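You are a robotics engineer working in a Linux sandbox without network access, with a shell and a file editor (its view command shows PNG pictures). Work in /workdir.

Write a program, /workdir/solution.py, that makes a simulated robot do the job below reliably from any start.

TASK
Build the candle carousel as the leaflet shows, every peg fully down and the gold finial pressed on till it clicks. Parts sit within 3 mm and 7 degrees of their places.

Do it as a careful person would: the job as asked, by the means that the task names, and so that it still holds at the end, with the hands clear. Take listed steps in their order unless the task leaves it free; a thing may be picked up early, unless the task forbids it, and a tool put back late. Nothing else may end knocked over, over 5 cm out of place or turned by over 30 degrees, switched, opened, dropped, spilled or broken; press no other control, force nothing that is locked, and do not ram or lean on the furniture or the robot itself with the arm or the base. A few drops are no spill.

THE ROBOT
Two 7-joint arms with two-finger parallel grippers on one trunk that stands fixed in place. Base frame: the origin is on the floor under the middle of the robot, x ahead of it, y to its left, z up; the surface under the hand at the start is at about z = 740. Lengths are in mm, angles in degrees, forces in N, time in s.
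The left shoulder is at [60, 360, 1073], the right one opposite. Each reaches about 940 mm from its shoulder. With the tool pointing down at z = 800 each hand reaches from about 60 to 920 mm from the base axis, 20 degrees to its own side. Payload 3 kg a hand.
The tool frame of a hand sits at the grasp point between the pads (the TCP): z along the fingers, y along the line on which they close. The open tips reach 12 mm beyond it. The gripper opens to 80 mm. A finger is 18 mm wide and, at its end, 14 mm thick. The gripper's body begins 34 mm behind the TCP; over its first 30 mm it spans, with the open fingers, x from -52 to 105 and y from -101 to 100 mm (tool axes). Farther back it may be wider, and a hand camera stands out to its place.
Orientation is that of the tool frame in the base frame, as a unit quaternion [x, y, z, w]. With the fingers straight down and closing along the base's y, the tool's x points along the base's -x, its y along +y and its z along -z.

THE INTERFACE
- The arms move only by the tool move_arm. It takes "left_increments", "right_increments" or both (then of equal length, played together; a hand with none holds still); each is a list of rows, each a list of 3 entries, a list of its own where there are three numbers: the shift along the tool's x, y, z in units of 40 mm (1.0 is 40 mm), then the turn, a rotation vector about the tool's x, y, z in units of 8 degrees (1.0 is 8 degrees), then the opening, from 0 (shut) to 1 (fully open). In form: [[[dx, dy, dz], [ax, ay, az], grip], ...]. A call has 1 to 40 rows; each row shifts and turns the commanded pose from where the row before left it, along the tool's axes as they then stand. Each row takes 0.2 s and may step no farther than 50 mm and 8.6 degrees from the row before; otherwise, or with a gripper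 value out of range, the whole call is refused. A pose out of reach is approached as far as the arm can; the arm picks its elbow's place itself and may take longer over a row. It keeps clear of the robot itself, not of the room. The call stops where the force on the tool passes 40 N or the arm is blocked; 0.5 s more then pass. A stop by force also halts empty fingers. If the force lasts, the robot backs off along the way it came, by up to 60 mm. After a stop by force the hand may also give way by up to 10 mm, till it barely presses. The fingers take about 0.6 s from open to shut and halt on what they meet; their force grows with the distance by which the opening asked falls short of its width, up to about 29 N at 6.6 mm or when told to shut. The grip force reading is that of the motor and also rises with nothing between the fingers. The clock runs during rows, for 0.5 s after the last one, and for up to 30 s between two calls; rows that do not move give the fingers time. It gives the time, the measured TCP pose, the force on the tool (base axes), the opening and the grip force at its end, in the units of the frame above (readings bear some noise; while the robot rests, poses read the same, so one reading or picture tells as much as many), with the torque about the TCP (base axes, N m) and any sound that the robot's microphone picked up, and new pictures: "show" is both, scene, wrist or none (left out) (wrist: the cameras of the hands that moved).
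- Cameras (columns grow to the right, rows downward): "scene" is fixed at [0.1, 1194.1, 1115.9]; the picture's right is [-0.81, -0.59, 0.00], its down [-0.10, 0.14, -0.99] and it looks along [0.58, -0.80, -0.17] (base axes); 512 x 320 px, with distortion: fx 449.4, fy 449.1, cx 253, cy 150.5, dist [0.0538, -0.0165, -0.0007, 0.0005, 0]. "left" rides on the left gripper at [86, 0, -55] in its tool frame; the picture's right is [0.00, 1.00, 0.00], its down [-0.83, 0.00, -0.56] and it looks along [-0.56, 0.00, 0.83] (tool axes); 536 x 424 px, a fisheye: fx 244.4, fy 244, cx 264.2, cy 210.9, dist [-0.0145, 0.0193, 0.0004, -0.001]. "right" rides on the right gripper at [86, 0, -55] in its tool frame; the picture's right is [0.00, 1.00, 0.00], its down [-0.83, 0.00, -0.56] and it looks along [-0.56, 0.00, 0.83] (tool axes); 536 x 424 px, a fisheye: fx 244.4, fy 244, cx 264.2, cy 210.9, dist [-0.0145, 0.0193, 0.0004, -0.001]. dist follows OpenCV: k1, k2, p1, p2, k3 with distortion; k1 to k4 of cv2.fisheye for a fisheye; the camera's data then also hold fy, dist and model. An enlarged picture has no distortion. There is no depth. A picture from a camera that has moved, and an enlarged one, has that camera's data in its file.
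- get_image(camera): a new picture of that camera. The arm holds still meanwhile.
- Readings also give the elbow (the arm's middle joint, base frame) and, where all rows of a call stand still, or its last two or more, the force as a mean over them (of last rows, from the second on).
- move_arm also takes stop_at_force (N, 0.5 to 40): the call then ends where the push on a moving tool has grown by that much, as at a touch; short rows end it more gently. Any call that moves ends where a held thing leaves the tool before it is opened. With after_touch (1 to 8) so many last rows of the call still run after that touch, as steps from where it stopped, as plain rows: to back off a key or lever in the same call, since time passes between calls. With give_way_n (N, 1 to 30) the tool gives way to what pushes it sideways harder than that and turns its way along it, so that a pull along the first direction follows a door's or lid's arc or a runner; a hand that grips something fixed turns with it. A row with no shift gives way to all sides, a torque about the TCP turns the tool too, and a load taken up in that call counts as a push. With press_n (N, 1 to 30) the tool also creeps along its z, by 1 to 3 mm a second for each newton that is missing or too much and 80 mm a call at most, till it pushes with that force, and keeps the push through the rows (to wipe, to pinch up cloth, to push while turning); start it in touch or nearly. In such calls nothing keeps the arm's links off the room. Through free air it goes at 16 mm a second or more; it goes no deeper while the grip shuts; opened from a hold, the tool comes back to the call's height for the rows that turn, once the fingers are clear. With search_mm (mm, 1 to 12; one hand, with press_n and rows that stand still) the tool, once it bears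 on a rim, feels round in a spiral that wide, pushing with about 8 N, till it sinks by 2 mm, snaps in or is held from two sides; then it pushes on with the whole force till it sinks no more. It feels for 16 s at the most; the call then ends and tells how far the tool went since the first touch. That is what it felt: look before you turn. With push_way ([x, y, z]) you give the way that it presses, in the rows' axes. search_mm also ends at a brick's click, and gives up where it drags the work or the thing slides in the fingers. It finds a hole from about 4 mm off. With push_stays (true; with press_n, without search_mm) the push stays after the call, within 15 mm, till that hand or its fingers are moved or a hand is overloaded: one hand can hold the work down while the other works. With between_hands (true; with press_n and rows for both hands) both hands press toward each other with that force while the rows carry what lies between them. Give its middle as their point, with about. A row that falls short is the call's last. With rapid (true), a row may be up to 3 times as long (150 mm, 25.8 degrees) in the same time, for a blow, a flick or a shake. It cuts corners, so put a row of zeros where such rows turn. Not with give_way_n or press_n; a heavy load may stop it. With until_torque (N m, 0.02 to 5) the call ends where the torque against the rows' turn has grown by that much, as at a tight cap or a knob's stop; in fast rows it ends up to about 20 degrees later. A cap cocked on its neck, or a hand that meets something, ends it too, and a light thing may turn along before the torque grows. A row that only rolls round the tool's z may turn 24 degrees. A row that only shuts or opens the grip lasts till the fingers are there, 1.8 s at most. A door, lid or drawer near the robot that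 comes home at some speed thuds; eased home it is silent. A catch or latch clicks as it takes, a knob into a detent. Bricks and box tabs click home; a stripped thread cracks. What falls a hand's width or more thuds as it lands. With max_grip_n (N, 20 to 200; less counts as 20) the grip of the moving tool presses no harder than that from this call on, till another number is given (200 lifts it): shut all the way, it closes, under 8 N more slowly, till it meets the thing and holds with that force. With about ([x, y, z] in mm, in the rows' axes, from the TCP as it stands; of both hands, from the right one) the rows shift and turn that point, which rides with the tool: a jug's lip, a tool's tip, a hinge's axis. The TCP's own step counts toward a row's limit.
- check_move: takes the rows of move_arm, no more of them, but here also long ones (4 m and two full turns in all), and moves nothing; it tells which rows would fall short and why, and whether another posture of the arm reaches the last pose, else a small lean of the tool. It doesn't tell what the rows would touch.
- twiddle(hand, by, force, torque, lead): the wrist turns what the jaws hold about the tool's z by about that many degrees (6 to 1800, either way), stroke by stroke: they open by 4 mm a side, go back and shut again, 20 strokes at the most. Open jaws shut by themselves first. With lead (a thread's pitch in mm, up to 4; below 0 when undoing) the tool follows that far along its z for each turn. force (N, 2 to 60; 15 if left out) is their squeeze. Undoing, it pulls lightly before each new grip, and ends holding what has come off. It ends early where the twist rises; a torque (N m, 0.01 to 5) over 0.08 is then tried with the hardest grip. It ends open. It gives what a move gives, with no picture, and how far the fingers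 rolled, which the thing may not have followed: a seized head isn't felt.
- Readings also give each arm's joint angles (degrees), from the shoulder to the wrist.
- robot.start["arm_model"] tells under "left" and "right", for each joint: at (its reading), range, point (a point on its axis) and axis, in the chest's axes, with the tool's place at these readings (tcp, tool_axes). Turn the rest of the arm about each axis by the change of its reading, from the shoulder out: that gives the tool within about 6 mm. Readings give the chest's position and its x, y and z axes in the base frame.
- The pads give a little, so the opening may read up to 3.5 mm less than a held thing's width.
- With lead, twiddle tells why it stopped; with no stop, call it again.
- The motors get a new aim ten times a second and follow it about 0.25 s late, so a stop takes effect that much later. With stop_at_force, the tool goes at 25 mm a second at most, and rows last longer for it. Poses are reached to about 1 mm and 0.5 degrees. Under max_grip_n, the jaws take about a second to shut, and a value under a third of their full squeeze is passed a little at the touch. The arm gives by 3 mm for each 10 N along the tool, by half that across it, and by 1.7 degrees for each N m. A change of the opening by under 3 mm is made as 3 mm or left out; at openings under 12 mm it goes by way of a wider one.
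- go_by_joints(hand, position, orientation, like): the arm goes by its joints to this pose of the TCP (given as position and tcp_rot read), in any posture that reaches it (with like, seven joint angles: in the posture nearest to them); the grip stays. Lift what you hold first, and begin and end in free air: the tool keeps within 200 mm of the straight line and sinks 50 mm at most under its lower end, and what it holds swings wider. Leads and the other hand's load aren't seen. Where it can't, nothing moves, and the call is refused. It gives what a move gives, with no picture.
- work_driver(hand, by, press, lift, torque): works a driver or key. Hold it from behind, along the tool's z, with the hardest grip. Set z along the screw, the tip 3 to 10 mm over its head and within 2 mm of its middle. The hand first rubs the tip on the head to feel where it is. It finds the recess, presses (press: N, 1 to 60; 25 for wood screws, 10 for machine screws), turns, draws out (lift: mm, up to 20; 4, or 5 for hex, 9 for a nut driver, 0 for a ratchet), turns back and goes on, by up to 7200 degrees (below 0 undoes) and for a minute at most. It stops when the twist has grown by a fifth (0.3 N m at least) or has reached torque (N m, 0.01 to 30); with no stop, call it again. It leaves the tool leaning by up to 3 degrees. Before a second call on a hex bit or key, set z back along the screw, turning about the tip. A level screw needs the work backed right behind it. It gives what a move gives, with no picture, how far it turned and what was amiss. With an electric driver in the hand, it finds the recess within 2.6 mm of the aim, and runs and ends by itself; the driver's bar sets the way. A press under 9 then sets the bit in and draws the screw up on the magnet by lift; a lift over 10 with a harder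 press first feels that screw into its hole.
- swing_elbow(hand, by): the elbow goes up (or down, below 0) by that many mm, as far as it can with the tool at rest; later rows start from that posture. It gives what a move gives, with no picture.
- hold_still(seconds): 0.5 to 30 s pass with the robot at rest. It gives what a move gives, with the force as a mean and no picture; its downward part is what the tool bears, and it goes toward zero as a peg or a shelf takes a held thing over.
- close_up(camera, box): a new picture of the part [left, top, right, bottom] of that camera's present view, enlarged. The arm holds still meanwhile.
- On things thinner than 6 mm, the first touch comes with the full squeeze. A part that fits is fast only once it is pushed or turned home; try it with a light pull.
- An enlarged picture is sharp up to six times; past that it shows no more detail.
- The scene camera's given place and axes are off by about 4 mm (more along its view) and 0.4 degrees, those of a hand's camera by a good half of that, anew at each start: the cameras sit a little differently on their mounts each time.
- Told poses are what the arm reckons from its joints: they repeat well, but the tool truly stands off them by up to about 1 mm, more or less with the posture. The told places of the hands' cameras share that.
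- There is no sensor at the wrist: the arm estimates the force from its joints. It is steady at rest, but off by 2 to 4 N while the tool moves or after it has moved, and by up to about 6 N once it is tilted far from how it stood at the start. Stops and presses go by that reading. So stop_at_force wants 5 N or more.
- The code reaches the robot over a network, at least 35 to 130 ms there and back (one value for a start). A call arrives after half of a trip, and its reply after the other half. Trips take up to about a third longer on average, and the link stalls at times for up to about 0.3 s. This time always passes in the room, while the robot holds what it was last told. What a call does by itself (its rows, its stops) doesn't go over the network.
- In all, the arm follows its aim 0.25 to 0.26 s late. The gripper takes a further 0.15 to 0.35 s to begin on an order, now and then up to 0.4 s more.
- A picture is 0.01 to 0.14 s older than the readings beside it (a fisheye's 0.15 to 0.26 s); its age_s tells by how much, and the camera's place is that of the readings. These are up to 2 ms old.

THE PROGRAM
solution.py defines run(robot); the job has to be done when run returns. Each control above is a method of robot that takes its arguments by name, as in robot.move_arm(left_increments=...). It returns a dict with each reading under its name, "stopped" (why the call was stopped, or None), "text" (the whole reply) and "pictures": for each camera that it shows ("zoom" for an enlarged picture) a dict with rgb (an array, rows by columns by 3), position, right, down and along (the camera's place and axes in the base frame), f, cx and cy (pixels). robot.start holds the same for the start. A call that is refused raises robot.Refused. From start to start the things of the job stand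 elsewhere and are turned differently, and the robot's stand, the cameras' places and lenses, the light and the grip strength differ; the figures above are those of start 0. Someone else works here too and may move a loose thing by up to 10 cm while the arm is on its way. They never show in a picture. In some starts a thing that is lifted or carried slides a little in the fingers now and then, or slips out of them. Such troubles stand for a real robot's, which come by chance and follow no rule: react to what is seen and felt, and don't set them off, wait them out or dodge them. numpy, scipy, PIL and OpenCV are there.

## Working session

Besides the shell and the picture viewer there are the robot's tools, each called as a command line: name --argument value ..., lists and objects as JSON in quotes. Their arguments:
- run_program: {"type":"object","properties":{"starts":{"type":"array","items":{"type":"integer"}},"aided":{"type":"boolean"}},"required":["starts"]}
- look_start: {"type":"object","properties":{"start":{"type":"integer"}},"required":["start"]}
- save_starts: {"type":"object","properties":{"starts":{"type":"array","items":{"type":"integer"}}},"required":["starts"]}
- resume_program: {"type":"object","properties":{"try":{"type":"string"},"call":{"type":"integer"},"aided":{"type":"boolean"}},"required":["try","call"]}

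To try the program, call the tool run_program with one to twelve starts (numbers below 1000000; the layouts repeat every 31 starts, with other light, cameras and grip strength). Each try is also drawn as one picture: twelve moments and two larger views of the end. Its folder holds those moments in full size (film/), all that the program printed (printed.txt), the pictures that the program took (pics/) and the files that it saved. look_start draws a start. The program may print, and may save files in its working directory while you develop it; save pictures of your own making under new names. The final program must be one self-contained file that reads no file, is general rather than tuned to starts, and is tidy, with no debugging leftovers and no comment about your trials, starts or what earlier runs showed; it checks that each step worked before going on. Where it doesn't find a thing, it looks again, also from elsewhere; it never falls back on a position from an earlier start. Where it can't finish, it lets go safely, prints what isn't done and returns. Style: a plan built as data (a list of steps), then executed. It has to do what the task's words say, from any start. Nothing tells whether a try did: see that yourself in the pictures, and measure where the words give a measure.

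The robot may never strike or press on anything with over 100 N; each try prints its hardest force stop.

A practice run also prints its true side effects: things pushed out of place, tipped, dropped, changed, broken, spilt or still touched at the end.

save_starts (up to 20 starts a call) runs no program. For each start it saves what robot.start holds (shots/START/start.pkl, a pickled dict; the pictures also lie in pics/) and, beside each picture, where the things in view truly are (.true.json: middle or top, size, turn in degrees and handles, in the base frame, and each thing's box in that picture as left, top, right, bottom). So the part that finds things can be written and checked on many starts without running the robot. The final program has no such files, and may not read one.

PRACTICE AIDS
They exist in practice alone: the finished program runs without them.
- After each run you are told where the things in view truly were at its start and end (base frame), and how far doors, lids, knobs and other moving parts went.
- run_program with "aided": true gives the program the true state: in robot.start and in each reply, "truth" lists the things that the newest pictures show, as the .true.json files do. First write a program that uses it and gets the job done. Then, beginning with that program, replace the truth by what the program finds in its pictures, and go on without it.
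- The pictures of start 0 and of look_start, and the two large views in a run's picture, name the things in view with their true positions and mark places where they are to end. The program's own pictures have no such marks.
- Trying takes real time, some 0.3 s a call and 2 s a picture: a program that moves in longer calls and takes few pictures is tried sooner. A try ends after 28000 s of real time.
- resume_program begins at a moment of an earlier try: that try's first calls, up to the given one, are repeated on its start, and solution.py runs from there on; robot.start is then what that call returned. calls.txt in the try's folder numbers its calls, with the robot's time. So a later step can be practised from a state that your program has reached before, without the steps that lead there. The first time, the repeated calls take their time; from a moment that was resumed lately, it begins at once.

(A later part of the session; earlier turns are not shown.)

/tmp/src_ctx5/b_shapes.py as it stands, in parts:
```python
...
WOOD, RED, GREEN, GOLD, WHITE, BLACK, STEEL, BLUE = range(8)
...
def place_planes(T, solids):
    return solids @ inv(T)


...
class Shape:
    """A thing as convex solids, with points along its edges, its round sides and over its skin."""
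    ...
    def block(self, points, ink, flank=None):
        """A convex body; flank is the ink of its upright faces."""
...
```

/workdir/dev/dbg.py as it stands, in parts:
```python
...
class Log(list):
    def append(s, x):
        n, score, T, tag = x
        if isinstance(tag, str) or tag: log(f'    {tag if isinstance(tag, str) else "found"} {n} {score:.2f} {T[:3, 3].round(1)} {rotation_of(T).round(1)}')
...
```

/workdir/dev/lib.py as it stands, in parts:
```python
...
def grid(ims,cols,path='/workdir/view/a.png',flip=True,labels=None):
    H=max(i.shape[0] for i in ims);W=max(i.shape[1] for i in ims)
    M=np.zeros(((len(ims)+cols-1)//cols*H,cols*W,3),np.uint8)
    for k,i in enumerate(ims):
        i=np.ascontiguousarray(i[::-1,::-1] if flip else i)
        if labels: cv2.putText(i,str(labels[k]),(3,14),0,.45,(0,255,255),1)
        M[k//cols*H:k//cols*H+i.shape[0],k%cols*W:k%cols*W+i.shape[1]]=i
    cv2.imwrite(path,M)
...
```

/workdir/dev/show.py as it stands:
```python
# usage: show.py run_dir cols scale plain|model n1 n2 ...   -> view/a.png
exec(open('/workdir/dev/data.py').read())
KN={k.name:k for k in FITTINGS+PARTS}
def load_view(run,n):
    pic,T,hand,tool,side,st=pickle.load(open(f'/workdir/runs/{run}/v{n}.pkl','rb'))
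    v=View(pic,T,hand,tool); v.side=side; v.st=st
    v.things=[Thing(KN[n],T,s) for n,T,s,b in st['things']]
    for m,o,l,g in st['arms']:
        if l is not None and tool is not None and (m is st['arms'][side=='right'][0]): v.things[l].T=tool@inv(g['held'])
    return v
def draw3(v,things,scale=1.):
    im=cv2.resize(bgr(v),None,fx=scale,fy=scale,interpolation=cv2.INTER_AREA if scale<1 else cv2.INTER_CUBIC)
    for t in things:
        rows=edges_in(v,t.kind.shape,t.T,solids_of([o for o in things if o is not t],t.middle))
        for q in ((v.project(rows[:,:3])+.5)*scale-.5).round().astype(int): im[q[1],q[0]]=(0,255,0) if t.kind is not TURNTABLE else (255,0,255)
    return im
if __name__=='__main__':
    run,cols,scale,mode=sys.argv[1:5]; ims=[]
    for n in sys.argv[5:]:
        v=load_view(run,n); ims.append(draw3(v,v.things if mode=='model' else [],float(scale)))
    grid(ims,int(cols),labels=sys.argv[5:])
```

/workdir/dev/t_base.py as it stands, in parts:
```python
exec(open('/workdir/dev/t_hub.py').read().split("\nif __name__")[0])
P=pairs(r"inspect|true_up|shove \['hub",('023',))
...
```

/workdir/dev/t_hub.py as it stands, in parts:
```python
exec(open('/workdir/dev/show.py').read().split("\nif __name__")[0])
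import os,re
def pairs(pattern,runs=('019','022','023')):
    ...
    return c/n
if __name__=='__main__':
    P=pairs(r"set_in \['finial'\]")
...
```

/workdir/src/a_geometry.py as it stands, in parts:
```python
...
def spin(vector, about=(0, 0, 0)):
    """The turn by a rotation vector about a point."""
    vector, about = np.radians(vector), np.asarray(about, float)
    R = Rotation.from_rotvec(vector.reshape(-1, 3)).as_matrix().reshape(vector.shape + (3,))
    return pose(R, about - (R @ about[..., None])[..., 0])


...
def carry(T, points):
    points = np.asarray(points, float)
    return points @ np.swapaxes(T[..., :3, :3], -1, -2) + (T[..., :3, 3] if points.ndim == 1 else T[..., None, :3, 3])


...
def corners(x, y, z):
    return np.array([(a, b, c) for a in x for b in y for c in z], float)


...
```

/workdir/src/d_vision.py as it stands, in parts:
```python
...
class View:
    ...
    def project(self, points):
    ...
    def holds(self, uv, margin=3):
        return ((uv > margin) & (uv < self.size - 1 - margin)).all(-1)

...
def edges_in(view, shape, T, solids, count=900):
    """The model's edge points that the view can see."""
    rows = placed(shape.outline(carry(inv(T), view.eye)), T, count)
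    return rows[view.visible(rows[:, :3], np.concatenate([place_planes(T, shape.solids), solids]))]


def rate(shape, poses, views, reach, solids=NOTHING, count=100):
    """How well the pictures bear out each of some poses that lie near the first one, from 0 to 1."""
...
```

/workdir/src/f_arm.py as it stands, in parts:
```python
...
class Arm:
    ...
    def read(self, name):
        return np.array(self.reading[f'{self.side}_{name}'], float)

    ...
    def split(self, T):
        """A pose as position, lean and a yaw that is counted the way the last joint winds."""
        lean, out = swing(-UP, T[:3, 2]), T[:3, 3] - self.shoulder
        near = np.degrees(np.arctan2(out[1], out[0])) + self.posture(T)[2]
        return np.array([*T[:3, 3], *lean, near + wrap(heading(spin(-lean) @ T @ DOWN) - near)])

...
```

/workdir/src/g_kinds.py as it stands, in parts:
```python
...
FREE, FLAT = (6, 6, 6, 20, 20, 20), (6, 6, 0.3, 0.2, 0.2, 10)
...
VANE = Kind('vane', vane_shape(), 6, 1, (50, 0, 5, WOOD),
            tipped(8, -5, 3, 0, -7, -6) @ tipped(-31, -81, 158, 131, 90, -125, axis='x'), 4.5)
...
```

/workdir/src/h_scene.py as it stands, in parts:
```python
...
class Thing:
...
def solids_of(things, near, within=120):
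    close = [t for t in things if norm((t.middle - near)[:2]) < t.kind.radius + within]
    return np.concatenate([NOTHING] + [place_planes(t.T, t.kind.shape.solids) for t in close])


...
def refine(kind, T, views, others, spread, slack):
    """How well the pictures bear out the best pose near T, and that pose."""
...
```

```bash
cd /workdir && cat > dev/t_flip.py <<'EOF'
exec(open('/workdir/dev/t_hub.py').read().split("\nif __name__")[0])
OVER=spin((180,0,0),(0,0,4.85))
def tenon(ch): return Shape(0.5).block(np.vstack([corners((-5,5),(-2.45,2.45),(0.01,-12+ch[0])),corners((-5+ch[1],5-ch[1]),(-2.45+ch[2],2.45-ch[2]),(-12,))]),WOOD)
TEN=tenon((2.5,1.2,1))
TEN.edges=TEN.edges[TEN.edges[:,2]<-.5]
def evidence(P,views,solids,reach=.5):
    S=np.concatenate([place_planes(P,VANE.shape.solids[[0,2]]),solids])
    n=sum(len(edges_in(v,TEN,P,S)) for v in views)/len(views)/100
    return n,rate(TEN,P[None],views,reach,S,300)[0]
if __name__=='__main__':
  ims=[];lab=[]
  for run,ns in pairs(r"fetch \['vane'\]",('022','023','024')):
    views=[load_view(run,n) for n in ns]; v=views[-1]
    c=[t for t in v.things if t.kind is VANE and t.state=='loose' and v.holds(v.project(t.middle))]
    if not c: continue
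    t=min(c,key=lambda t:norm(v.project(t.middle)-v.size/2)); others=[o for o in v.things if o is not t]
    if t.racked and int(ns[0])%3: continue
    solids=solids_of(others,t.middle)
    sc,T=refine(VANE,t.T,views,others,2,FREE); sc2,T2=refine(VANE,T@OVER,views,others,1,FREE)
    a,b=evidence(T,views,solids),evidence(T@OVER,views,solids)
    print(run,ns,'z %.2f'%T[2,2],'score %.2f %.2f'%(sc,sc2),'as is %.2f %.2f'%a,'flipped %.2f %.2f'%b,flush=True)
    if not t.racked:
        c=v.project(carry(T,(5,0,5))).astype(int).clip(90,np.array(v.size)-90); im=draw3(v,[Thing(VANE,T)],2.)[2*c[1]-180:2*c[1]+180,2*c[0]-180:2*c[0]+180]; ims.append(im); lab.append(run[2:]+' '+ns[1])
  grid(ims,5,labels=lab)
EOF
timeout 550 python3 dev/t_flip.py
```

```text
022_start16 ['428', '430'] z 1.00 score 0.77 0.56 as is 0.01 0.00 flipped 1.02 0.08
022_start16 ['477', '479'] z 1.00 score 0.80 0.56 as is 0.10 0.03 flipped 1.28 0.06
022_start16 ['585', '587'] z 1.00 score 0.82 0.58 as is 0.00 0.00 flipped 1.45 0.14
022_start3 ['498', '500'] z 1.00 score 0.71 0.47 as is 0.02 0.00 flipped 1.28 0.06
023_start0 ['501', '503'] z 1.00 score 0.82 0.58 as is 0.06 0.02 flipped 1.28 0.05
023_start0 ['524', '526'] z 0.92 score 0.84 0.60 as is 0.71 0.53 flipped 1.40 0.27
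023_start0 ['553', '555'] z 0.82 score 0.85 0.62 as is 0.66 0.55 flipped 1.27 0.15
023_start28 ['510', '512'] z 1.00 score 0.85 0.60 as is 0.02 0.00 flipped 1.28 0.06
023_start3 ['462', '464'] z 0.99 score 0.81 0.59 as is 0.18 0.33 flipped 1.18 0.17
023_start3 ['516', '518'] z 1.00 score 0.82 0.58 as is 0.16 0.05 flipped 1.41 0.06
024_start42 ['502', '504'] z 0.98 score 0.84 0.58 as is 0.66 0.56 flipped 1.40 0.21
024_start42 ['525', '527'] z 1.00 score 0.83 0.58 as is 0.10 0.03 flipped 1.41 0.07
024_start42 ['548', '550'] z 0.14 score 0.75 0.66 as is 0.67 0.13 flipped 1.13 0.00
024_start42 ['570', '572'] z 0.47 score 0.29 0.25 as is 0.62 0.24 flipped 0.84 0.00
024_start42 ['605', '607'] z 0.87 score 0.79 0.61 as is 0.51 0.59 flipped 1.40 0.17
024_start54 ['537', '539'] z 1.00 score 0.83 0.58 as is 0.08 0.03 flipped 1.49 0.09
024_start54 ['560', '562'] z 0.86 score 0.84 0.60 as is 0.50 0.55 flipped 1.18 0.10
024_start54 ['583', '585'] z 0.56 score 0.66 0.57 as is 0.93 0.00 flipped 1.03 0.23
024_start54 ['594', '596'] z 0.62 score 0.64 0.54 as is 0.91 0.00 flipped 1.14 0.15
024_start54 ['611', '613'] z 0.98 score 0.82 0.44 as is 0.59 0.01 flipped 1.28 0.24
024_start54 ['639', '641'] z 0.98 score 0.12 0.11 as is 0.00 0.00 flipped 1.02 0.09
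024_start54 ['662', '664'] z -0.28 score 0.23 0.21 as is 0.63 0.21 flipped 0.84 0.00
```

View /workdir/view/a.png

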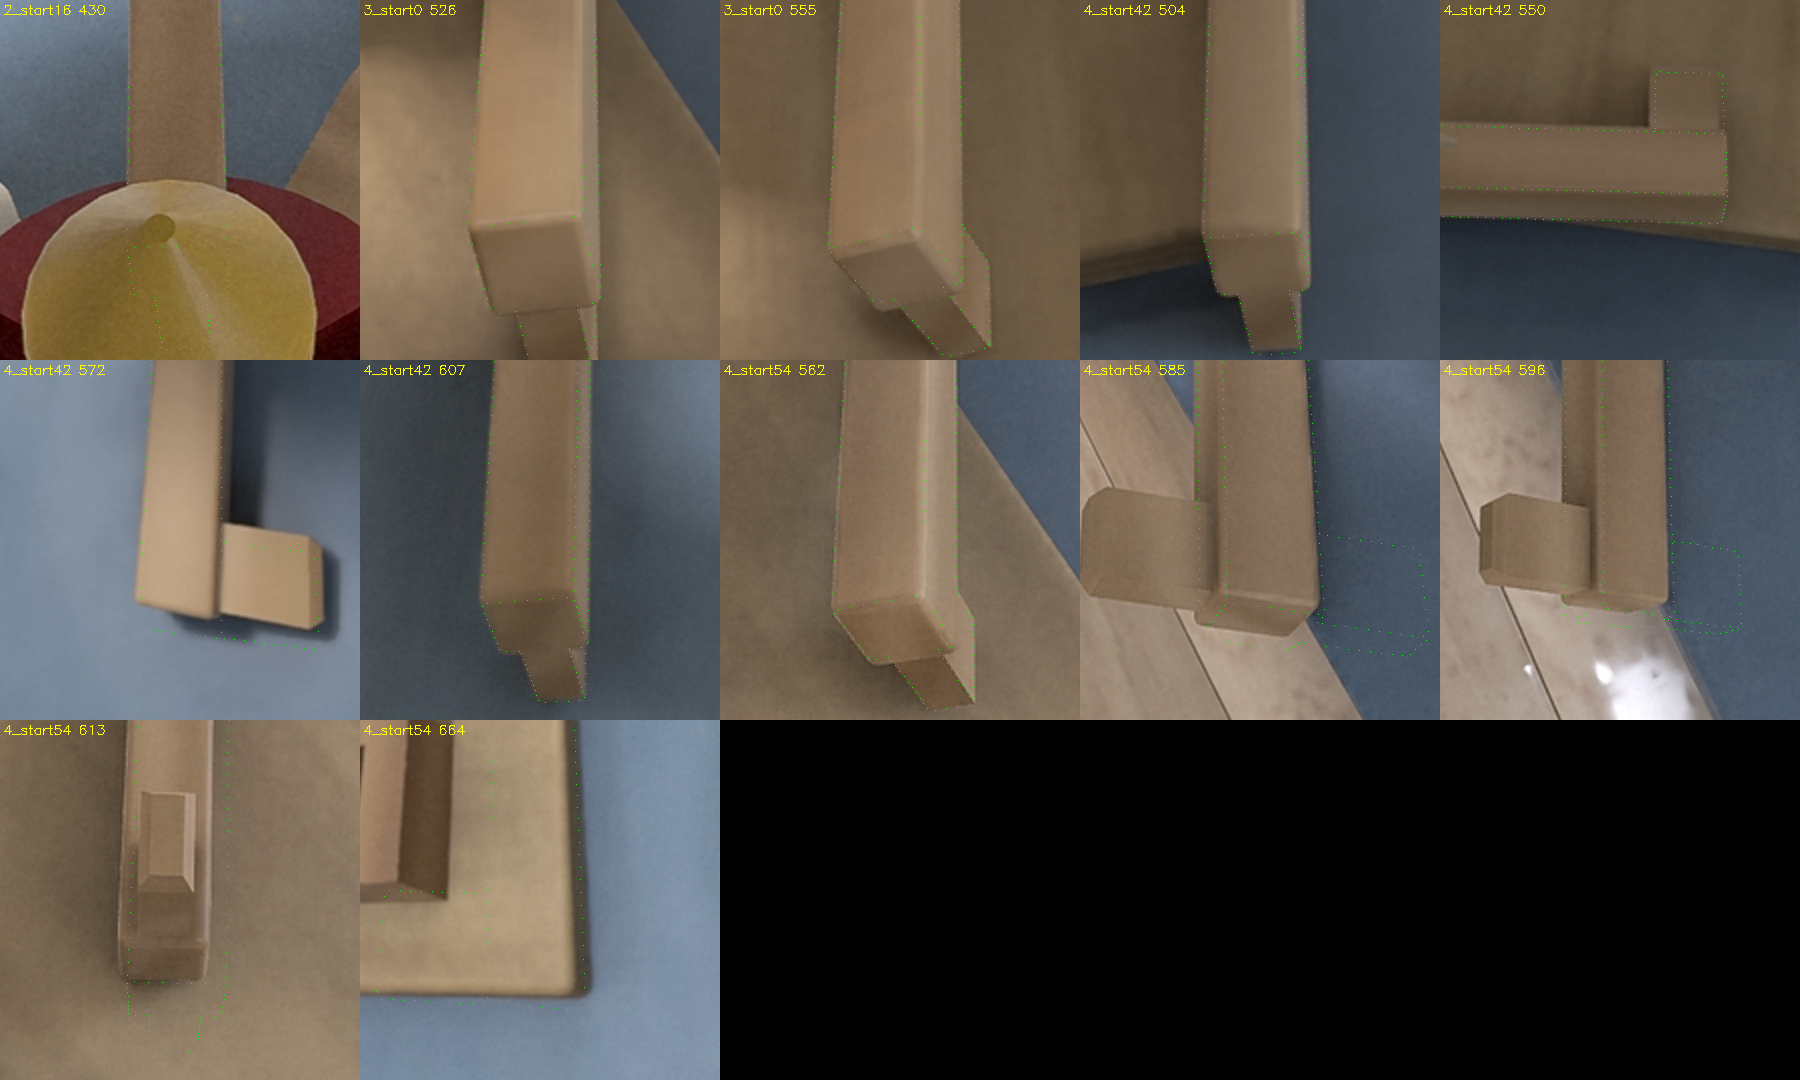

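```bash
cd /workdir; wc -l src/*; cat src/a_geometry* src/b_shapes* src/c_parts*
```

```text
   111 src/a_geometry.py
   164 src/b_shapes.py
    78 src/c_parts.py
   232 src/d_vision.py
    42 src/e_hand.py
   214 src/f_arm.py
    68 src/g_kinds.py
   252 src/h_scene.py
   112 src/i_grips.py
   308 src/j_plan.py
   144 src/k_work.py
   447 src/l_build.py
  2172 total
"""Builds the candle carousel: finds each part with the hand cameras, plans a grasp, sets it in and checks it."""
from copy import copy
from dataclasses import dataclass, replace
from functools import cache, cached_property
from itertools import product as combinations

import cv2
import numpy as np
from numpy.linalg import inv, norm
from scipy.optimize import linear_sum_assignment
from scipy.spatial import ConvexHull, cKDTree
from scipy.spatial.transform import Rotation

# ---------------------------------------------------------------- geometry (stacks of 4 x 4 poses; mm, degrees)

UP = np.array([0.0, 0.0, 1.0])


def pose(rot=np.eye(3), at=(0, 0, 0)):
    T = np.zeros(np.broadcast_shapes(np.shape(rot)[:-2], np.shape(at)[:-1]) + (4, 4))
    T[..., :3, :3], T[..., :3, 3], T[..., 3, 3] = rot, at, 1
    return T


def shift(x=0.0, y=0.0, z=0.0):
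    return pose(at=np.stack(np.broadcast_arrays(x, y, z), -1))


def spin(vector, about=(0, 0, 0)):
    """The turn by a rotation vector about a point."""
    vector, about = np.radians(vector), np.asarray(about, float)
    R = Rotation.from_rotvec(vector.reshape(-1, 3)).as_matrix().reshape(vector.shape + (3,))
    return pose(R, about - (R @ about[..., None])[..., 0])


def turn(axis, degrees):
    return spin(np.multiply.outer(degrees, np.eye(3)['xyz'.index(axis)]))


def raised(T, height):
    return shift(z=height) @ T


def product(*stacks):
    """Every way of chaining one pose from each stack."""
    T = np.eye(4)[None]
    for stack in stacks:
        T = (T[:, None] @ np.reshape(stack, (1, -1, 4, 4))).reshape(-1, 4, 4)
    return T


def carry(T, points):
    points = np.asarray(points, float)
    return points @ np.swapaxes(T[..., :3, :3], -1, -2) + (T[..., :3, 3] if points.ndim == 1 else T[..., None, :3, 3])


def unit(v):
    return v / np.maximum(norm(v, axis=-1, keepdims=True), 1e-9)


def angle(a, b):
    return np.degrees(np.arccos(np.clip(np.sum(unit(a) * unit(b), -1), -1, 1)))


def rotation_of(T):
    vectors = Rotation.from_matrix(T[..., :3, :3].reshape(-1, 3, 3)).as_rotvec()
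    return np.degrees(vectors).reshape(T.shape[:-2] + (3,))


def swing(a, b):
    """The smallest rotation vector that takes direction a to direction b."""
    return unit(np.cross(a, b)) * angle(a, b)[..., None]


def apart(A, B):
    """The distance and the angle between poses."""
    between = inv(A) @ B
    return norm(between[..., :3, 3], axis=-1), norm(rotation_of(between), axis=-1)


def heading(T):
    return np.degrees(np.arctan2(T[..., 1, 0], T[..., 0, 0]))


def wrap(degrees, period=360):
    return (degrees + period / 2) % period - period / 2


def ring(radius, count, start=0.0):
    a = np.radians(start) + np.arange(count) * 2 * np.pi / count
    return radius * np.stack([np.cos(a), np.sin(a)], 1)


def round_about(count, start=0.0):
    return turn('z', start + np.arange(count) * 360 / count)


def corners(x, y, z):
    return np.array([(a, b, c) for a in x for b in y for c in z], float)


def round_of(points, radius):
    """The corners of a cube round each point."""
    return (np.reshape(points, (-1, 1, 3)) + corners(*[(-radius, radius)] * 3)).reshape(-1, 3)


def prism(outline, z0, z1):
    return np.array([(x, y, z) for z in (z0, z1) for x, y in outline], float)


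SAME, DOWN = pose(), turn('y', 180)


# ---------------------------------------------------------------- models of the parts

WOOD, RED, GREEN, GOLD, WHITE, BLACK, STEEL, BLUE = range(8)
FACES = 18
NOTHING = np.zeros((0, FACES, 4))


def planes_of(points):
    """The faces of a convex solid as FACES rows of [normal, offset], negative inside."""
    planes = ConvexHull(points).equations
    planes = planes[np.unique(planes.round(4) + 0.0, axis=0, return_index=True)[1]]
    return planes[np.arange(FACES) % len(planes)]


def place_planes(T, solids):
    return solids @ inv(T)


def depths(solids, points):
    """For each solid, about how far each point is outside it; negative inside."""
    return (solids[..., :3] @ points.T + solids[..., 3:]).max(1)


def hidden(points, eye, solids):
    """Which of the points some solid hides from the eye."""
    if not len(points) or not len(solids):
        return np.zeros(len(points), bool)
    at_eye = (solids[..., :3] @ eye + solids[..., 3] + 0.12).astype(np.float32)[..., None]
    rate = solids[..., :3].astype(np.float32) @ (points - eye).T.astype(np.float32)
    rate[np.abs(rate) < 1e-6] = 1e-6
    t = -at_eye / rate
    enter = np.where(rate < 0, t, 0).max(1)
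    leave = np.where(rate > 0, t, 1).min(1)
    return (enter < leave).any(0)


class Shape:
    """A thing as convex solids, with points along its edges, its round sides and over its skin."""

    def __init__(self, step=1.5):
        self.step = step
        self.solids = NOTHING
        self.edges = np.zeros((0, 13))    # point, tangent, two face normals, shows from any side
        self.sides = np.zeros((0, 5))     # axis x and y, height, radius, slope
        self.skin = np.zeros((0, 7))      # point, normal, ink

    def add(self, name, *columns):
        count = len(columns[0])
        columns = [np.broadcast_to(c, (count, np.shape(c)[-1] if np.ndim(c) else 1)) for c in columns]
        setattr(self, name, np.vstack([getattr(self, name), np.hstack(columns)]))

    def spaced(self, length, step):
        count = max(1, round(length / step))
        return ((np.arange(count) + 0.5) / count)[:, None]

    def circle(self, at, r, z, n1, n2, shows):
        way = ring(1, max(14, round(2 * np.pi * r / self.step)))
        zero = np.zeros((len(way), 1))
        normals = [np.hstack([way * n[0], zero + n[1]]) for n in (n1, n2)]
        self.add('edges', np.hstack([at + way * r, zero + z]), np.hstack([way[:, ::-1] * (-1, 1), zero]),
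                 *normals, shows)

    def lathe(self, profile, at=(0, 0)):
        """A turned body from rows of (radius, height, ink of the stretch above), bottom first."""
        rows = [(0, *profile[0][1:])] + list(profile) + [(0, *profile[-1][1:])]
        last = None
        for (r0, z0, ink), (r1, z1, _) in zip(rows, rows[1:]):
            n = unit(np.array([z1 - z0, r0 - r1], float))
            if last:
                self.circle(at, r0, z0, last[0], n, float(last[1] != ink or last[0] @ n < 0.6))
            last = n, ink
            for t in self.spaced(np.hypot(r1 - r0, z1 - z0), 2 * self.step)[:, 0]:
                r, z = r0 + t * (r1 - r0), z0 + t * (z1 - z0)
                way = ring(1, max(6, round(np.pi * r / self.step)))
                zero = np.zeros((len(way), 1))
                self.add('skin', np.hstack([at + way * r, zero + z]), np.hstack([way * n[0], zero + n[1]]), ink)
            if z1 > z0:
                t = self.spaced(z1 - z0, self.step)
                self.add('sides', t * 0 + at, z0 + t * (z1 - z0), r0 + t * (r1 - r0), (r0 - r1) / (z1 - z0))
                points = np.vstack([prism(at + ring(r, 16), z, z)[:16] for r, z in ((r0, z0), (r1, z1))])
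                self.solids = np.concatenate([self.solids, [planes_of(points)]])
        return self

    def bore(self, at, r, z, up=1):
        """The mouth of a round hole in a face."""
        self.circle(at, r, z, (0, up), (0, up), 1.0)
        self.skin = self.skin[norm(self.skin[:, :3] - (*at, z), axis=1) > r + 0.5]
        return self

    def wire(self, a, b):
        a, b = np.array(a, float), np.array(b, float)
        self.add('edges', a + self.spaced(norm(b - a), self.step) * (b - a), unit(b - a), -UP, (1, 0, 0), 1.0)

    def slot(self, outline):
        """The mouth of a many-sided hole in a top face."""
        for a, b in zip(outline, np.roll(outline, 1, 0)):
            self.add('edges', a + self.spaced(norm(b - a), self.step) * (b - a), unit(b - a), UP, UP, 1.0)
        self.skin = self.skin[norm(self.skin[:, :3] - outline.mean(0), axis=1) > 5]

    def block(self, points, ink, flank=None):
        """A convex body; flank is the ink of its upright faces."""
        hull = ConvexHull(points)
        normals = hull.equations[:, :3]
        for i, face in enumerate(hull.simplices):
            for k, j in enumerate(hull.neighbors[i]):
                a, b = points[np.delete(face, k)]
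                bend = normals[i] @ normals[j]
                if i < j and bend < 0.9999:
                    t = self.spaced(norm(b - a), self.step)
                    self.add('edges', a + t * (b - a), unit(b - a), normals[i], normals[j], float(bend < 0.6))
        planes = planes_of(points)
        for plane in np.unique(planes, axis=0):
            n, on = plane[:3], points[np.abs(points @ plane[:3] + plane[3]) < 1e-3]
            u = unit(on[norm(on - on[0], axis=1).argsort()[1]] - on[0])
            axes = np.array([u, np.cross(n, u)])
            flat = (on - on[0]) @ axes.T
            a, b = [lo + self.spaced(hi - lo, 2 * self.step) * (hi - lo) for lo, hi in zip(flat.min(0), flat.max(0))]
            grid = on[0] + (a[:, None] * axes[0] + b[None] * axes[1]).reshape(-1, 3)
            grid = grid[(grid @ planes[:, :3].T + planes[:, 3]).max(1) < 1e-3]
            self.add('skin', grid, n, ink if flank is None or abs(n[2]) > 0.5 else flank)
        self.solids = np.concatenate([self.solids, [planes]])
        return self

    def box(self, x, y, half_x, half_y, z0, z1, ink):
        return self.block(corners((x - half_x, x + half_x), (y - half_y, y + half_y), (z0, z1)), ink)

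    def include(self, other, T):
        """Adds another shape, upright at T."""
        R, edges, skin = T[:3, :3].T, other.edges, other.skin
        self.add('edges', carry(T, edges[:, :3]), *[edges[:, k:k + 3] @ R for k in (3, 6, 9)], edges[:, 12:])
        self.add('skin', carry(T, skin[:, :3]), skin[:, 3:6] @ R, skin[:, 6:])
        self.add('sides', carry(T, other.sides[:, :3]), other.sides[:, 3:])
        self.solids = np.concatenate([self.solids, place_planes(T, other.solids)])

    @cached_property
    def middle(self):
        return self.skin[:, :3].mean(0)

    def inside(self, points):
        return (depths(self.solids, points) < -0.01).any(0)

    def joined(self):
        """Drops the edges and the skin that lie in the joints between blocks."""
        point, step = self.edges[:, :3], 0.2 * (self.edges[:, 6:9] - self.edges[:, 9:12])
        self.edges = self.edges[~(self.inside(point + step) | self.inside(point - step))]
        self.skin = self.skin[~self.inside(self.skin[:, :3] + 0.2 * self.skin[:, 3:6])]
        return self

    def outline(self, eye):
        """Points and tangents of the edges that show from the eye (own axes)."""
        e = self.edges
        sight = unit(eye - e[:, :3])
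        a, b = np.sum(sight * e[:, 6:9], 1), np.sum(sight * e[:, 9:12], 1)
        rows = [e[((a * b < 0) | (e[:, 12] > 0)) & (np.maximum(a, b) > 0.05), :6]]
        x, y, z, r, slope = self.sides.T
        reach = (r - slope * (eye[2] - z)) / np.maximum(np.hypot(eye[0] - x, eye[1] - y), 1e-6)
        for side in (-1, 1):
            a = np.arctan2(eye[1] - y, eye[0] - x) + side * np.arccos(np.clip(reach, -1, 1))
            c, s = np.cos(a), np.sin(a)
            row = np.stack([x + r * c, y + r * s, z, -slope * c, -slope * s, z * 0 + 1], 1)
            rows.append(row[np.abs(reach) < 0.95])
        return np.vstack(rows)


def plinth_shape():
    shape = Shape(2).lathe([(94.3, 0, RED), (94.3, 3, RED), (92, 6, RED), (92, 20, WOOD)]).bore((0, 0), 3.1, 20)
    for hole, cup in zip(ring(68, 3), ring(74, 3, 60)):
        shape.bore(hole, 4.1, 20).lathe([(10.5, 20, GOLD), (10.5, 33, GOLD)], cup).bore(cup, 6.55, 33)
    return shape


def turntable_shape():
    shape = Shape(1.5).lathe([(2, 0, STEEL), (3, 2, STEEL), (3, 12, GOLD), (8, 12, GOLD), (8, 14, GREEN),
                              (46, 14, GREEN), (46, 25, GREEN), (6, 25, WOOD), (6, 80.5, WOOD), (3, 85.5, STEEL),
                              (3, 138, STEEL), (1.8, 140, STEEL)])
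    for hole in ring(30, 3, 60):
        shape.bore(hole, 3.1, 25).bore(hole, 3.1, 14, -1)
    return shape


def snowman_shape():
    return Shape(1).lathe([(2, 0, WOOD), (3, 2, WOOD), (3, 10, WHITE), (7.7, 10, WHITE), (11.45, 15.3, WHITE),
                           (11.45, 26, WHITE), (8.1, 31.9, RED), (9.3, 31.9, RED), (9.3, 35.4, RED),
                           (7.7, 35.4, WHITE), (8.9, 39, WHITE), (8.5, 45, WHITE), (6.6, 48.2, BLACK),
                           (9.75, 48.2, BLACK), (9.75, 50.2, BLACK), (6.15, 50.2, BLACK), (5.5, 60, BLACK)])


def pillar_shape():
    return Shape(1.2).lathe([(2, 0, WOOD), (4, 3, WOOD), (4, 12, RED), (8.45, 12, RED), (8.45, 23.8, RED), (6, 28.3, RED),
                             (8.4, 41.8, RED), (8.4, 62.2, RED), (6, 75.7, RED), (8.45, 80.2, RED), (8.45, 92, RED),
                             (4, 92, WOOD), (4, 101, WOOD), (2, 104, WOOD)])


def candle_shape():
    return Shape(1).lathe([(5.1, 0, WHITE), (6.4, 2, WHITE), (6.4, 52.9, WHITE), (2.4, 58.2, WHITE)])


def canopy_shape():
    shape = Shape(1.5)
    arm = np.vstack([ring(12.5, 16, -90)[:9] + (68, 0), [(7.217, 12.5), (-0.01, 0), (7.217, -12.5)]])
    for T in round_about(3):
        shape.block(carry(T, prism(arm, 0, 8)), WOOD, RED)
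    shape.joined()
    for hole, r in [((0, 0), 3.55)] + [(hole, 4.45) for hole in ring(68, 3)]:
        shape.bore(hole, r, 8).bore(hole, r, 0, -1)
    return shape


def hub_shape():
    shape = Shape(1).lathe([(27.85, 0, RED), (27.85, 24, RED), (3, 24, WOOD), (3, 31, WOOD), (2, 33, WOOD)])
    for T in round_about(6):
        shape.slot(carry(T, [(13.9, -2.6, 24), (24.1, -2.6, 24), (24.1, 2.6, 24), (13.9, 2.6, 24)]))
    return shape.bore((0, 0), 3.1, 0, -1)


def finial_shape():
    return Shape(1).lathe([(7.95, 0, GOLD), (7.95, 11, GOLD), (5.1, 14.9, GOLD), (10.45, 21.1, GOLD), (10.45, 30, GOLD),
                           (0.7, 42.2, GOLD)]).bore((0, 0), 3.3, 0, -1)


def vane_shape():
    blade = [(x, side * y) for x, y in ((35.4, 5.8), (99.1, 18.45), (104.7, 10)) for side in (1, -1)]
    shape = Shape(1.2).box(17.75, 0, 22.75, 4.4, 0, 9.9, WOOD).box(0, 0, 5, 2.45, -12, 0.01, WOOD)
    return shape.block(carry(shift(z=4.75) @ turn('x', 29), prism(blade, -1.15, 1.15)), WOOD).joined()


def left_tray_shape():
    shape = Shape(2).box(0, 0, 149.7, 129.7, 0, 8, WOOD).box(-60, 90, 68, 13, 8, 21, WOOD)
    return shape.box(-105, -35, 13, 68, 8, 19.5, WOOD).box(85, 66, 23, 23, 8, 21, WOOD)


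def right_tray_shape():
    shape = Shape(2).box(0, 0, 149.7, 129.7, 0, 8, WOOD).box(-65, -60, 63, 13, 8, 22, WOOD)
    for x in range(-125, 126, 50):
        shape.box(x, 110, 9, 10.5, 8, 22, WOOD).box(x, 73, 4, 2.3, 8, 21, WOOD)
    return shape


def leaflet_shape():
    return Shape(2).block(carry(shift(z=4.5) @ turn('y', 28.5), corners((0, 4), (-210, 210), (0, 298))), WHITE)
```

```bash
cd /workdir; cat src/d_vision* src/e_hand*
```

```text
# ---------------------------------------------------------------- pictures

MOUNT = shift(85.6, 0, -54.7) @ turn('y', -34.15) @ turn('z', 90)
OPPONENT = np.array([[1 / 3, 1 / 3, 1 / 3], [1.5, -1.5, 0], [0, -1.5, 1.5]], np.float32)


WAYS = 8
# For each ink the range of log brightness over its surroundings, of log red / green and of log blue / green.
INKS = {WOOD: ((-2, 2), (0.02, 0.36), (-0.45, -0.14)), RED: ((-3, 2), (0.42, 3), (-0.35, 0.3)),
        GREEN: ((-3, 2), (-3, -0.15), (-0.6, -0.12)), GOLD: ((-3, 2), (0.08, 0.7), (-3, -0.55)),
        WHITE: ((-0.2, 3), (-0.03, 0.15), (-0.12, 0.06)), BLACK: ((-4, 0), (-0.05, 0.1), (-0.06, 0.11)),
        STEEL: ((-3, 3), (-0.15, 0.2), (-0.2, 0.15)), BLUE: ((-1, 1), (-0.26, -0.1), (0.1, 0.24))}


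def sample(image, uv):
    uv = np.ascontiguousarray(uv, np.float32)
    flat = uv.reshape(-1, uv.shape[-2], 2)
    out = cv2.remap(image, flat, None, cv2.INTER_LINEAR, borderMode=cv2.BORDER_REPLICATE)
    return out.reshape(uv.shape[:-1] + image.shape[2:])


def camera_pose(picture):
    axes = np.column_stack([picture['right'], picture['down'], picture['along']])
    return pose(Rotation.from_matrix(axes).as_matrix(), picture['position'])


class View:
    """A picture with its camera's pose and the solids of the hand that took it."""

    def __init__(self, picture, T, hand=NOTHING, tool=None):
        self.picture, self.T, self.hand, self.tool = picture, T, hand, tool
        self.eye, self.f = T[:3, 3], picture['f']
        self.size = np.array(picture['rgb'].shape[1::-1])
        self.rgb = picture['rgb'].astype(np.float32)
        self.blurred = {}

    def within(self, frame):
        """The same view, told in the axes of another frame."""
        view = copy(self)
        view.T, view.hand = inv(frame) @ self.T, place_planes(inv(frame), self.hand)
        view.eye = view.T[:3, 3]
        return view

    def project(self, points):
        p = (np.asarray(points, float) - self.eye) @ self.T[:3, :3]
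        pic = self.picture
        if pic.get('model') == 'fisheye':
            r = np.hypot(p[..., 0], p[..., 1]) + 1e-9
            t = np.arctan2(r, p[..., 2])
            scale = t * (1 + sum(k * t ** (2 * i + 2) for i, k in enumerate(pic['dist']))) / r
        else:
            scale = 1 / np.maximum(p[..., 2], 1e-3)
        return p[..., :2] * scale[..., None] * (pic['f'], pic.get('fy', pic['f'])) + (pic['cx'], pic['cy'])

    def holds(self, uv, margin=3):
        return ((uv > margin) & (uv < self.size - 1 - margin)).all(-1)

    def scale(self, point):
        """Pixels to the millimetre at a point."""
        return self.f / max((point - self.eye) @ self.T[:3, 2], 0.5 * norm(point - self.eye))

    def level(self, blur):
        blur = round(2 * np.log2(max(blur, 0.7))) / 2
        if blur not in self.blurred:
            self.blurred[blur] = cv2.GaussianBlur(cv2.transform(self.rgb, OPPONENT), (0, 0), 2 ** blur)
        return self.blurred[blur]

    @cached_property
    def colour(self):
        r, g, b = cv2.split(np.log(cv2.GaussianBlur(self.rgb, (0, 0), 1) + 10))
        light = (r + g + b) / 3
        return light - cv2.blur(light, (161, 161)), r - g, b - g

    @cached_property
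    def paint(self):
        """For each ink, how well each pixel matches it."""
        def match(ranges):
            off = [(c - np.clip(c, *r)) / s for c, r, s in zip(self.colour, ranges, (0.25, 0.05, 0.05))]
            return np.exp(-0.5 * sum(o * o for o in off))
        return np.stack([match(INKS[ink]) for ink in sorted(INKS)])

    @cached_property
    def gaps(self):
        """For each direction, how far each pixel is from an edge that runs that way."""
        image = self.level(1)
        slopes = np.stack([cv2.Sobel(image, -1, *d) * np.float32([1, 0.5, 0.5]) for d in ((1, 0), (0, 1))])
        grain = cv2.medianBlur(np.uint8(np.minimum(5 * norm(slopes, axis=0).max(2), 255)), 41) / 5
        dx, dy = 100 * slopes / np.maximum(0.08 * (image[..., 0] + 20), 2.2 * grain)[..., None]
        edge = cv2.Canny(dx.astype(np.int16), dy.astype(np.int16), 100, 180, L2gradient=True) > 0
        way = np.arctan2(2 * (dx * dy).sum(2), (dx * dx - dy * dy).sum(2)) / (2 * np.pi) * WAYS
        masks = [np.uint8(~edge | (np.abs(wrap(way - k, WAYS)) > 0.9)) for k in range(WAYS)]
        return np.stack([cv2.distanceTransform(mask, cv2.DIST_L2, 3) for mask in masks])

    def look_up(self, maps, layers, points):
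        u, v = np.moveaxis(np.clip(self.project(points) + 0.5, 0, self.size - 1).astype(int), -1, 0)
        return maps[layers, v, u]

    def visible(self, points, solids):
        keep = self.holds(self.project(points))
        keep[keep] = ~hidden(points[keep], self.eye, np.concatenate([solids, self.hand]))
        return keep


def mosaic(wide, tiles, centre, half, pitch):
    """A picture straight down from the wide view's place, pieced together from it and its enlarged tiles."""
    count, f = int(2 * half / pitch), (wide.eye[2] - centre[2]) / pitch
    cx, cy = (wide.eye[:2] - centre[:2]) * (1, -1) / pitch + count / 2
    u, v = np.meshgrid(np.arange(count), np.arange(count))
    points = np.stack([wide.eye[0] + (u - cx) * pitch, wide.eye[1] - (v - cy) * pitch, u * 0 + centre[2]], -1)
    coarse = sample(wide.rgb, wide.project(points))
    rgb, total = coarse * 1e-3, np.full((count, count, 1), 1e-3)
    for tile in tiles:
        uv = tile.project(points)
        weight = np.clip(np.minimum(uv - 2, tile.size - 3 - uv).min(-1, keepdims=True) / 30, 0, 1)
        patch = sample(tile.rgb, uv) * weight
        rgb, total = rgb + patch * (coarse * weight).sum((0, 1)) / (patch.sum((0, 1)) + 1), total + weight
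    return View({'rgb': rgb / total, 'f': f, 'cx': cx, 'cy': cy}, pose(at=wide.eye) @ turn('x', 180), wide.hand)


def trace(view, rows, reach):
    """Looks across each model edge for the picture's edge: its place, normal, offset and strength."""
    uv = view.project(rows[:, :3])
    along = unit(view.project(rows[:, :3] + 0.1 * rows[:, 3:6]) - uv)
    across = along[:, ::-1] * (-1, 1)
    step = max(0.7, reach / 5)
    s = np.arange(-12, 13) * step
    grid = uv[:, None] + s[None, :, None] * across[:, None]
    image = view.level(0.7 * step)
    lines = [sample(image, grid + k * 1.5 * step * along[:, None]) for k in (-1, 0, 1)]
    mean = sum(lines) / 3
    change = norm(mean[:, 2:] - mean[:, :-2], axis=2)
    slant = norm(lines[2] - lines[0], axis=2)[:, 1:-1] / 1.5
    left, mid, right = change[:, :-2], change[:, 1:-1], change[:, 2:]
    clean = np.maximum(mid - slant[:, 1:-1], 0) * (mid >= left) * (mid > right) / (mean[:, 2:-2, 0] + 20)
    strength = clean ** 2 / (clean ** 2 + 0.06 ** 2)
    offset = s[2:-2] + step * 0.5 * (left - right) / np.minimum(left - 2 * mid + right, -1e-6) * (clean > 0)
    best = (strength * np.exp(-0.5 * (offset / reach) ** 2)).argmax(1)
    pick = np.arange(len(uv)), best
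    return uv + offset[pick][:, None] * across, across, offset[pick], strength[pick]


def placed(rows, T, count):
    """At most so many of the rows of point, directions and ink, moved by T."""
    rows = rows[np.linspace(0, len(rows) - 1, min(count, len(rows))).astype(int)]
    return np.hstack([carry(T, rows[:, :3]), rows[:, 3:6] @ T[:3, :3].T, rows[:, -1:]])


def edges_in(view, shape, T, solids, count=900):
    """The model's edge points that the view can see."""
    rows = placed(shape.outline(carry(inv(T), view.eye)), T, count)
    return rows[view.visible(rows[:, :3], np.concatenate([place_planes(T, shape.solids), solids]))]


def rate(shape, poses, views, reach, solids=NOTHING, count=100):
    """How well the pictures bear out each of some poses that lie near the first one, from 0 to 1."""
    T, moves = poses[0], poses @ inv(poses[0])
    edge, paint, edge_count, paint_count = np.zeros(len(poses)), np.zeros(len(poses)), 0, 0
    for view in views:
        rows = edges_in(view, shape, T, solids, count)
        if len(rows) < 3:
            continue
        along = view.project(rows[:, :3] + 0.1 * rows[:, 3:6]) - view.project(rows[:, :3])
        ways = np.round(np.arctan2(along[:, 0], -along[:, 1]) / np.pi * WAYS).astype(int) % WAYS
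        gaps = view.look_up(view.gaps, ways, carry(moves, rows[:, :3])) / max(reach * view.scale(rows[0, :3]), 1)
        edge, edge_count = edge + (1 / (1 + gaps * gaps)).sum(1), edge_count + len(rows)
        facing = np.sum(shape.skin[:, 3:6] * unit(carry(inv(T), view.eye) - shape.skin[:, :3]), 1) > 0.3
        rows = placed(shape.skin[facing], T, count // 2)
        rows = rows[view.visible(rows[:, :3], np.concatenate([place_planes(T, shape.solids), solids]))]
        paint = paint + view.look_up(view.paint, rows[:, 6].astype(int), carry(moves, rows[:, :3])).sum(1)
        paint_count += len(rows)
    return edge / (edge_count + 0.1 * count) * (0.2 + 0.8 * paint / (paint_count + 1))


def polish(shape, T, views, spreads, slack, solids=NOTHING):
    """A random search round T in ever smaller spreads (mm); slack caps its steps (mm, degrees)."""
    random = np.random.default_rng(0)
    for spread in spreads:
        arms = carry(T, shape.skin[::5, :3]) - carry(T, shape.middle)
        inertia, axes = np.linalg.eigh(np.eye(3) * np.sum(arms * arms) - arms.T @ arms)
        steps = random.normal(size=(300, 6)) * spread * (np.arange(300) > 0)[:, None]
        steps[:, 3:] = steps[:, 3:] * np.minimum(np.degrees(np.sqrt(len(arms) / inertia)), 5) @ axes.T
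        steps *= np.minimum(1, np.array(slack) / steps.std(0))

        def moved(step):
            return pose(at=step[..., :3]) @ spin(step[..., 3:], carry(T, shape.middle)) @ T
        score = rate(shape, moved(steps), views, 0.6 * spread, solids, 160)
        T = moved(steps[np.argsort(-score)[:5]].mean(0))
    return T


def fit(shape, T, views, reaches, slack, solids=NOTHING, expected=None, middle=None):
    """The pose near T at which the model's edges lie on the pictures' edges.

    slack (mm, degrees) is how far it is likely to be from the expected pose, turning about its middle.
    """
    start, middle = T if expected is None else expected, shape.middle if middle is None else middle
    prior = np.diag(1 / np.array(slack, float) ** 2)
    for reach in reaches:
        matches = []
        for view in views:
            rows = edges_in(view, shape, T, solids)
            if len(rows) > 5:
                scale = view.scale(carry(T, middle))
                spot, across, _, strength = trace(view, rows, max(reach * scale, 1.0))
                matches.append((view, carry(inv(T), rows[:, :3]), spot, across, strength, max(reach * scale / 2, 0.6)))
        for _ in range(3):
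            pivot = carry(T, middle)
            H = prior.copy()
            pull = prior @ np.concatenate([carry(start, middle) - pivot, rotation_of(start @ inv(T))])
            for view, points, spot, across, strength, spread in matches:
                P = carry(T, points)
                uv = view.project(P)
                slope = np.sum((view.project(P + 0.01 * np.eye(3)[:, None]) - uv) * across, 2).T / 0.01
                J = np.hstack([slope, np.radians(np.cross(P - pivot, slope))])
                miss = np.sum((spot - uv) * across, 1)
                weight = strength / (1 + (miss / spread) ** 2) ** 2 / (2 * spread) ** 2
                H += J.T @ (J * weight[:, None])
                pull += J.T @ (miss * weight)
            step = np.linalg.solve(H, pull)
            T = shift(*step[:3]) @ spin(step[3:], pivot) @ T
    return T


def locate(shape, T, views, solids, slack, wide, middle=None):
    """The score and the pose of a thing that should be within slack of T, but may have shifted by the wide slack."""
    found = []
    for start, leeway, bonus in ((T, slack, 0.05), (polish(shape, T, views, (4, 3, 2, 1.4, 1, 0.7), wide, solids), wide, 0)):
        P = fit(shape, start, views, (1.5, 1, 0.6, 0.4, 0.3), leeway, solids, middle=middle)
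        found.append((rate(shape, P[None], views, 0.4, solids, 300)[0], bonus, P))
    return max(found, key=lambda row: row[0] + row[1])[::2]


# ---------------------------------------------------------------- the hand

CAMERA = Shape(4).block(np.vstack([corners((25,), (-14, 14), (-105, -80)), corners((80, 108), (-15, 15), (-80, -45))]), BLACK)


def pads_shape(width):
    """The finger pads, with those edges that the hand's own camera sees sharply."""
    shape = Shape(0.5)
    for side in (-1, 1):
        shape.box(0, side * (width / 2 + 4.5), 8.5, 3.5, -4.3, 9.4, BLACK)
    shape.edges = shape.edges[:0]
    for ends in (((-9, 1, -4.8), (-9, 8, -4.8)), ((9, 1, 9.95), (9, 8.5, 9.95)),
                 ((9, 9.28, -4.3), (9, 9.28, 9.4)), ((-8.5, 8.24, -4.8), (8, 8.24, -4.8))):
        for side in (-1, 1):
            shape.wire(*[(x, side * (width / 2 + y), z) for x, y, z in ends])
    return shape


@cache
def hand_shape(width):
    """The hand and wrist in the tool frame, with the fingers (the first four solids) that far apart."""
    shape, w = Shape(3), width / 2
    for side in (-1, 1):
        shape.block(corners((-9, 9), (side * w, side * (w + 14.5)), (-7, 12)), BLACK)
        shape.block(np.vstack([corners((-9, 9), (side * (w + 8), side * (w + 15)), (-3,)),
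                               corners((-10.5, 10.5), (side * (w + 14), side * (w + 26)), (-20, -35))]), WHITE)
    shape.step = 5
    shape.block(np.vstack([corners((-20, 20), (-101, 101), (-34,)), corners((-28, 28), (-101, 101), (-105,))]), WHITE)
    shape.box(-40, 0, 12, 17, -82, -41, BLACK).box(0, 0, 30, 88, -145, -105, WHITE)
    shape.block(prism(ring(57, 12), -270, -105), WHITE)
    return shape


@cache
def hand_points(width):
    """Points all over the hand and its camera."""
    points = np.vstack([rows[:, :3] for shape in (hand_shape(width), CAMERA) for rows in (shape.edges, shape.skin)])
    tips = corners((-9, 0, 9), [side * (width / 2 + y) for side in (-1, 1) for y in (0, 7, 14.5)], (12,))
    grain = np.where(points[:, 2:] > -30, 3, np.where(points[:, 2:] > -110, 6, 14))
    return np.vstack([tips, points[np.unique(np.hstack([points // grain, grain]), axis=0, return_index=True)[1]]])
```

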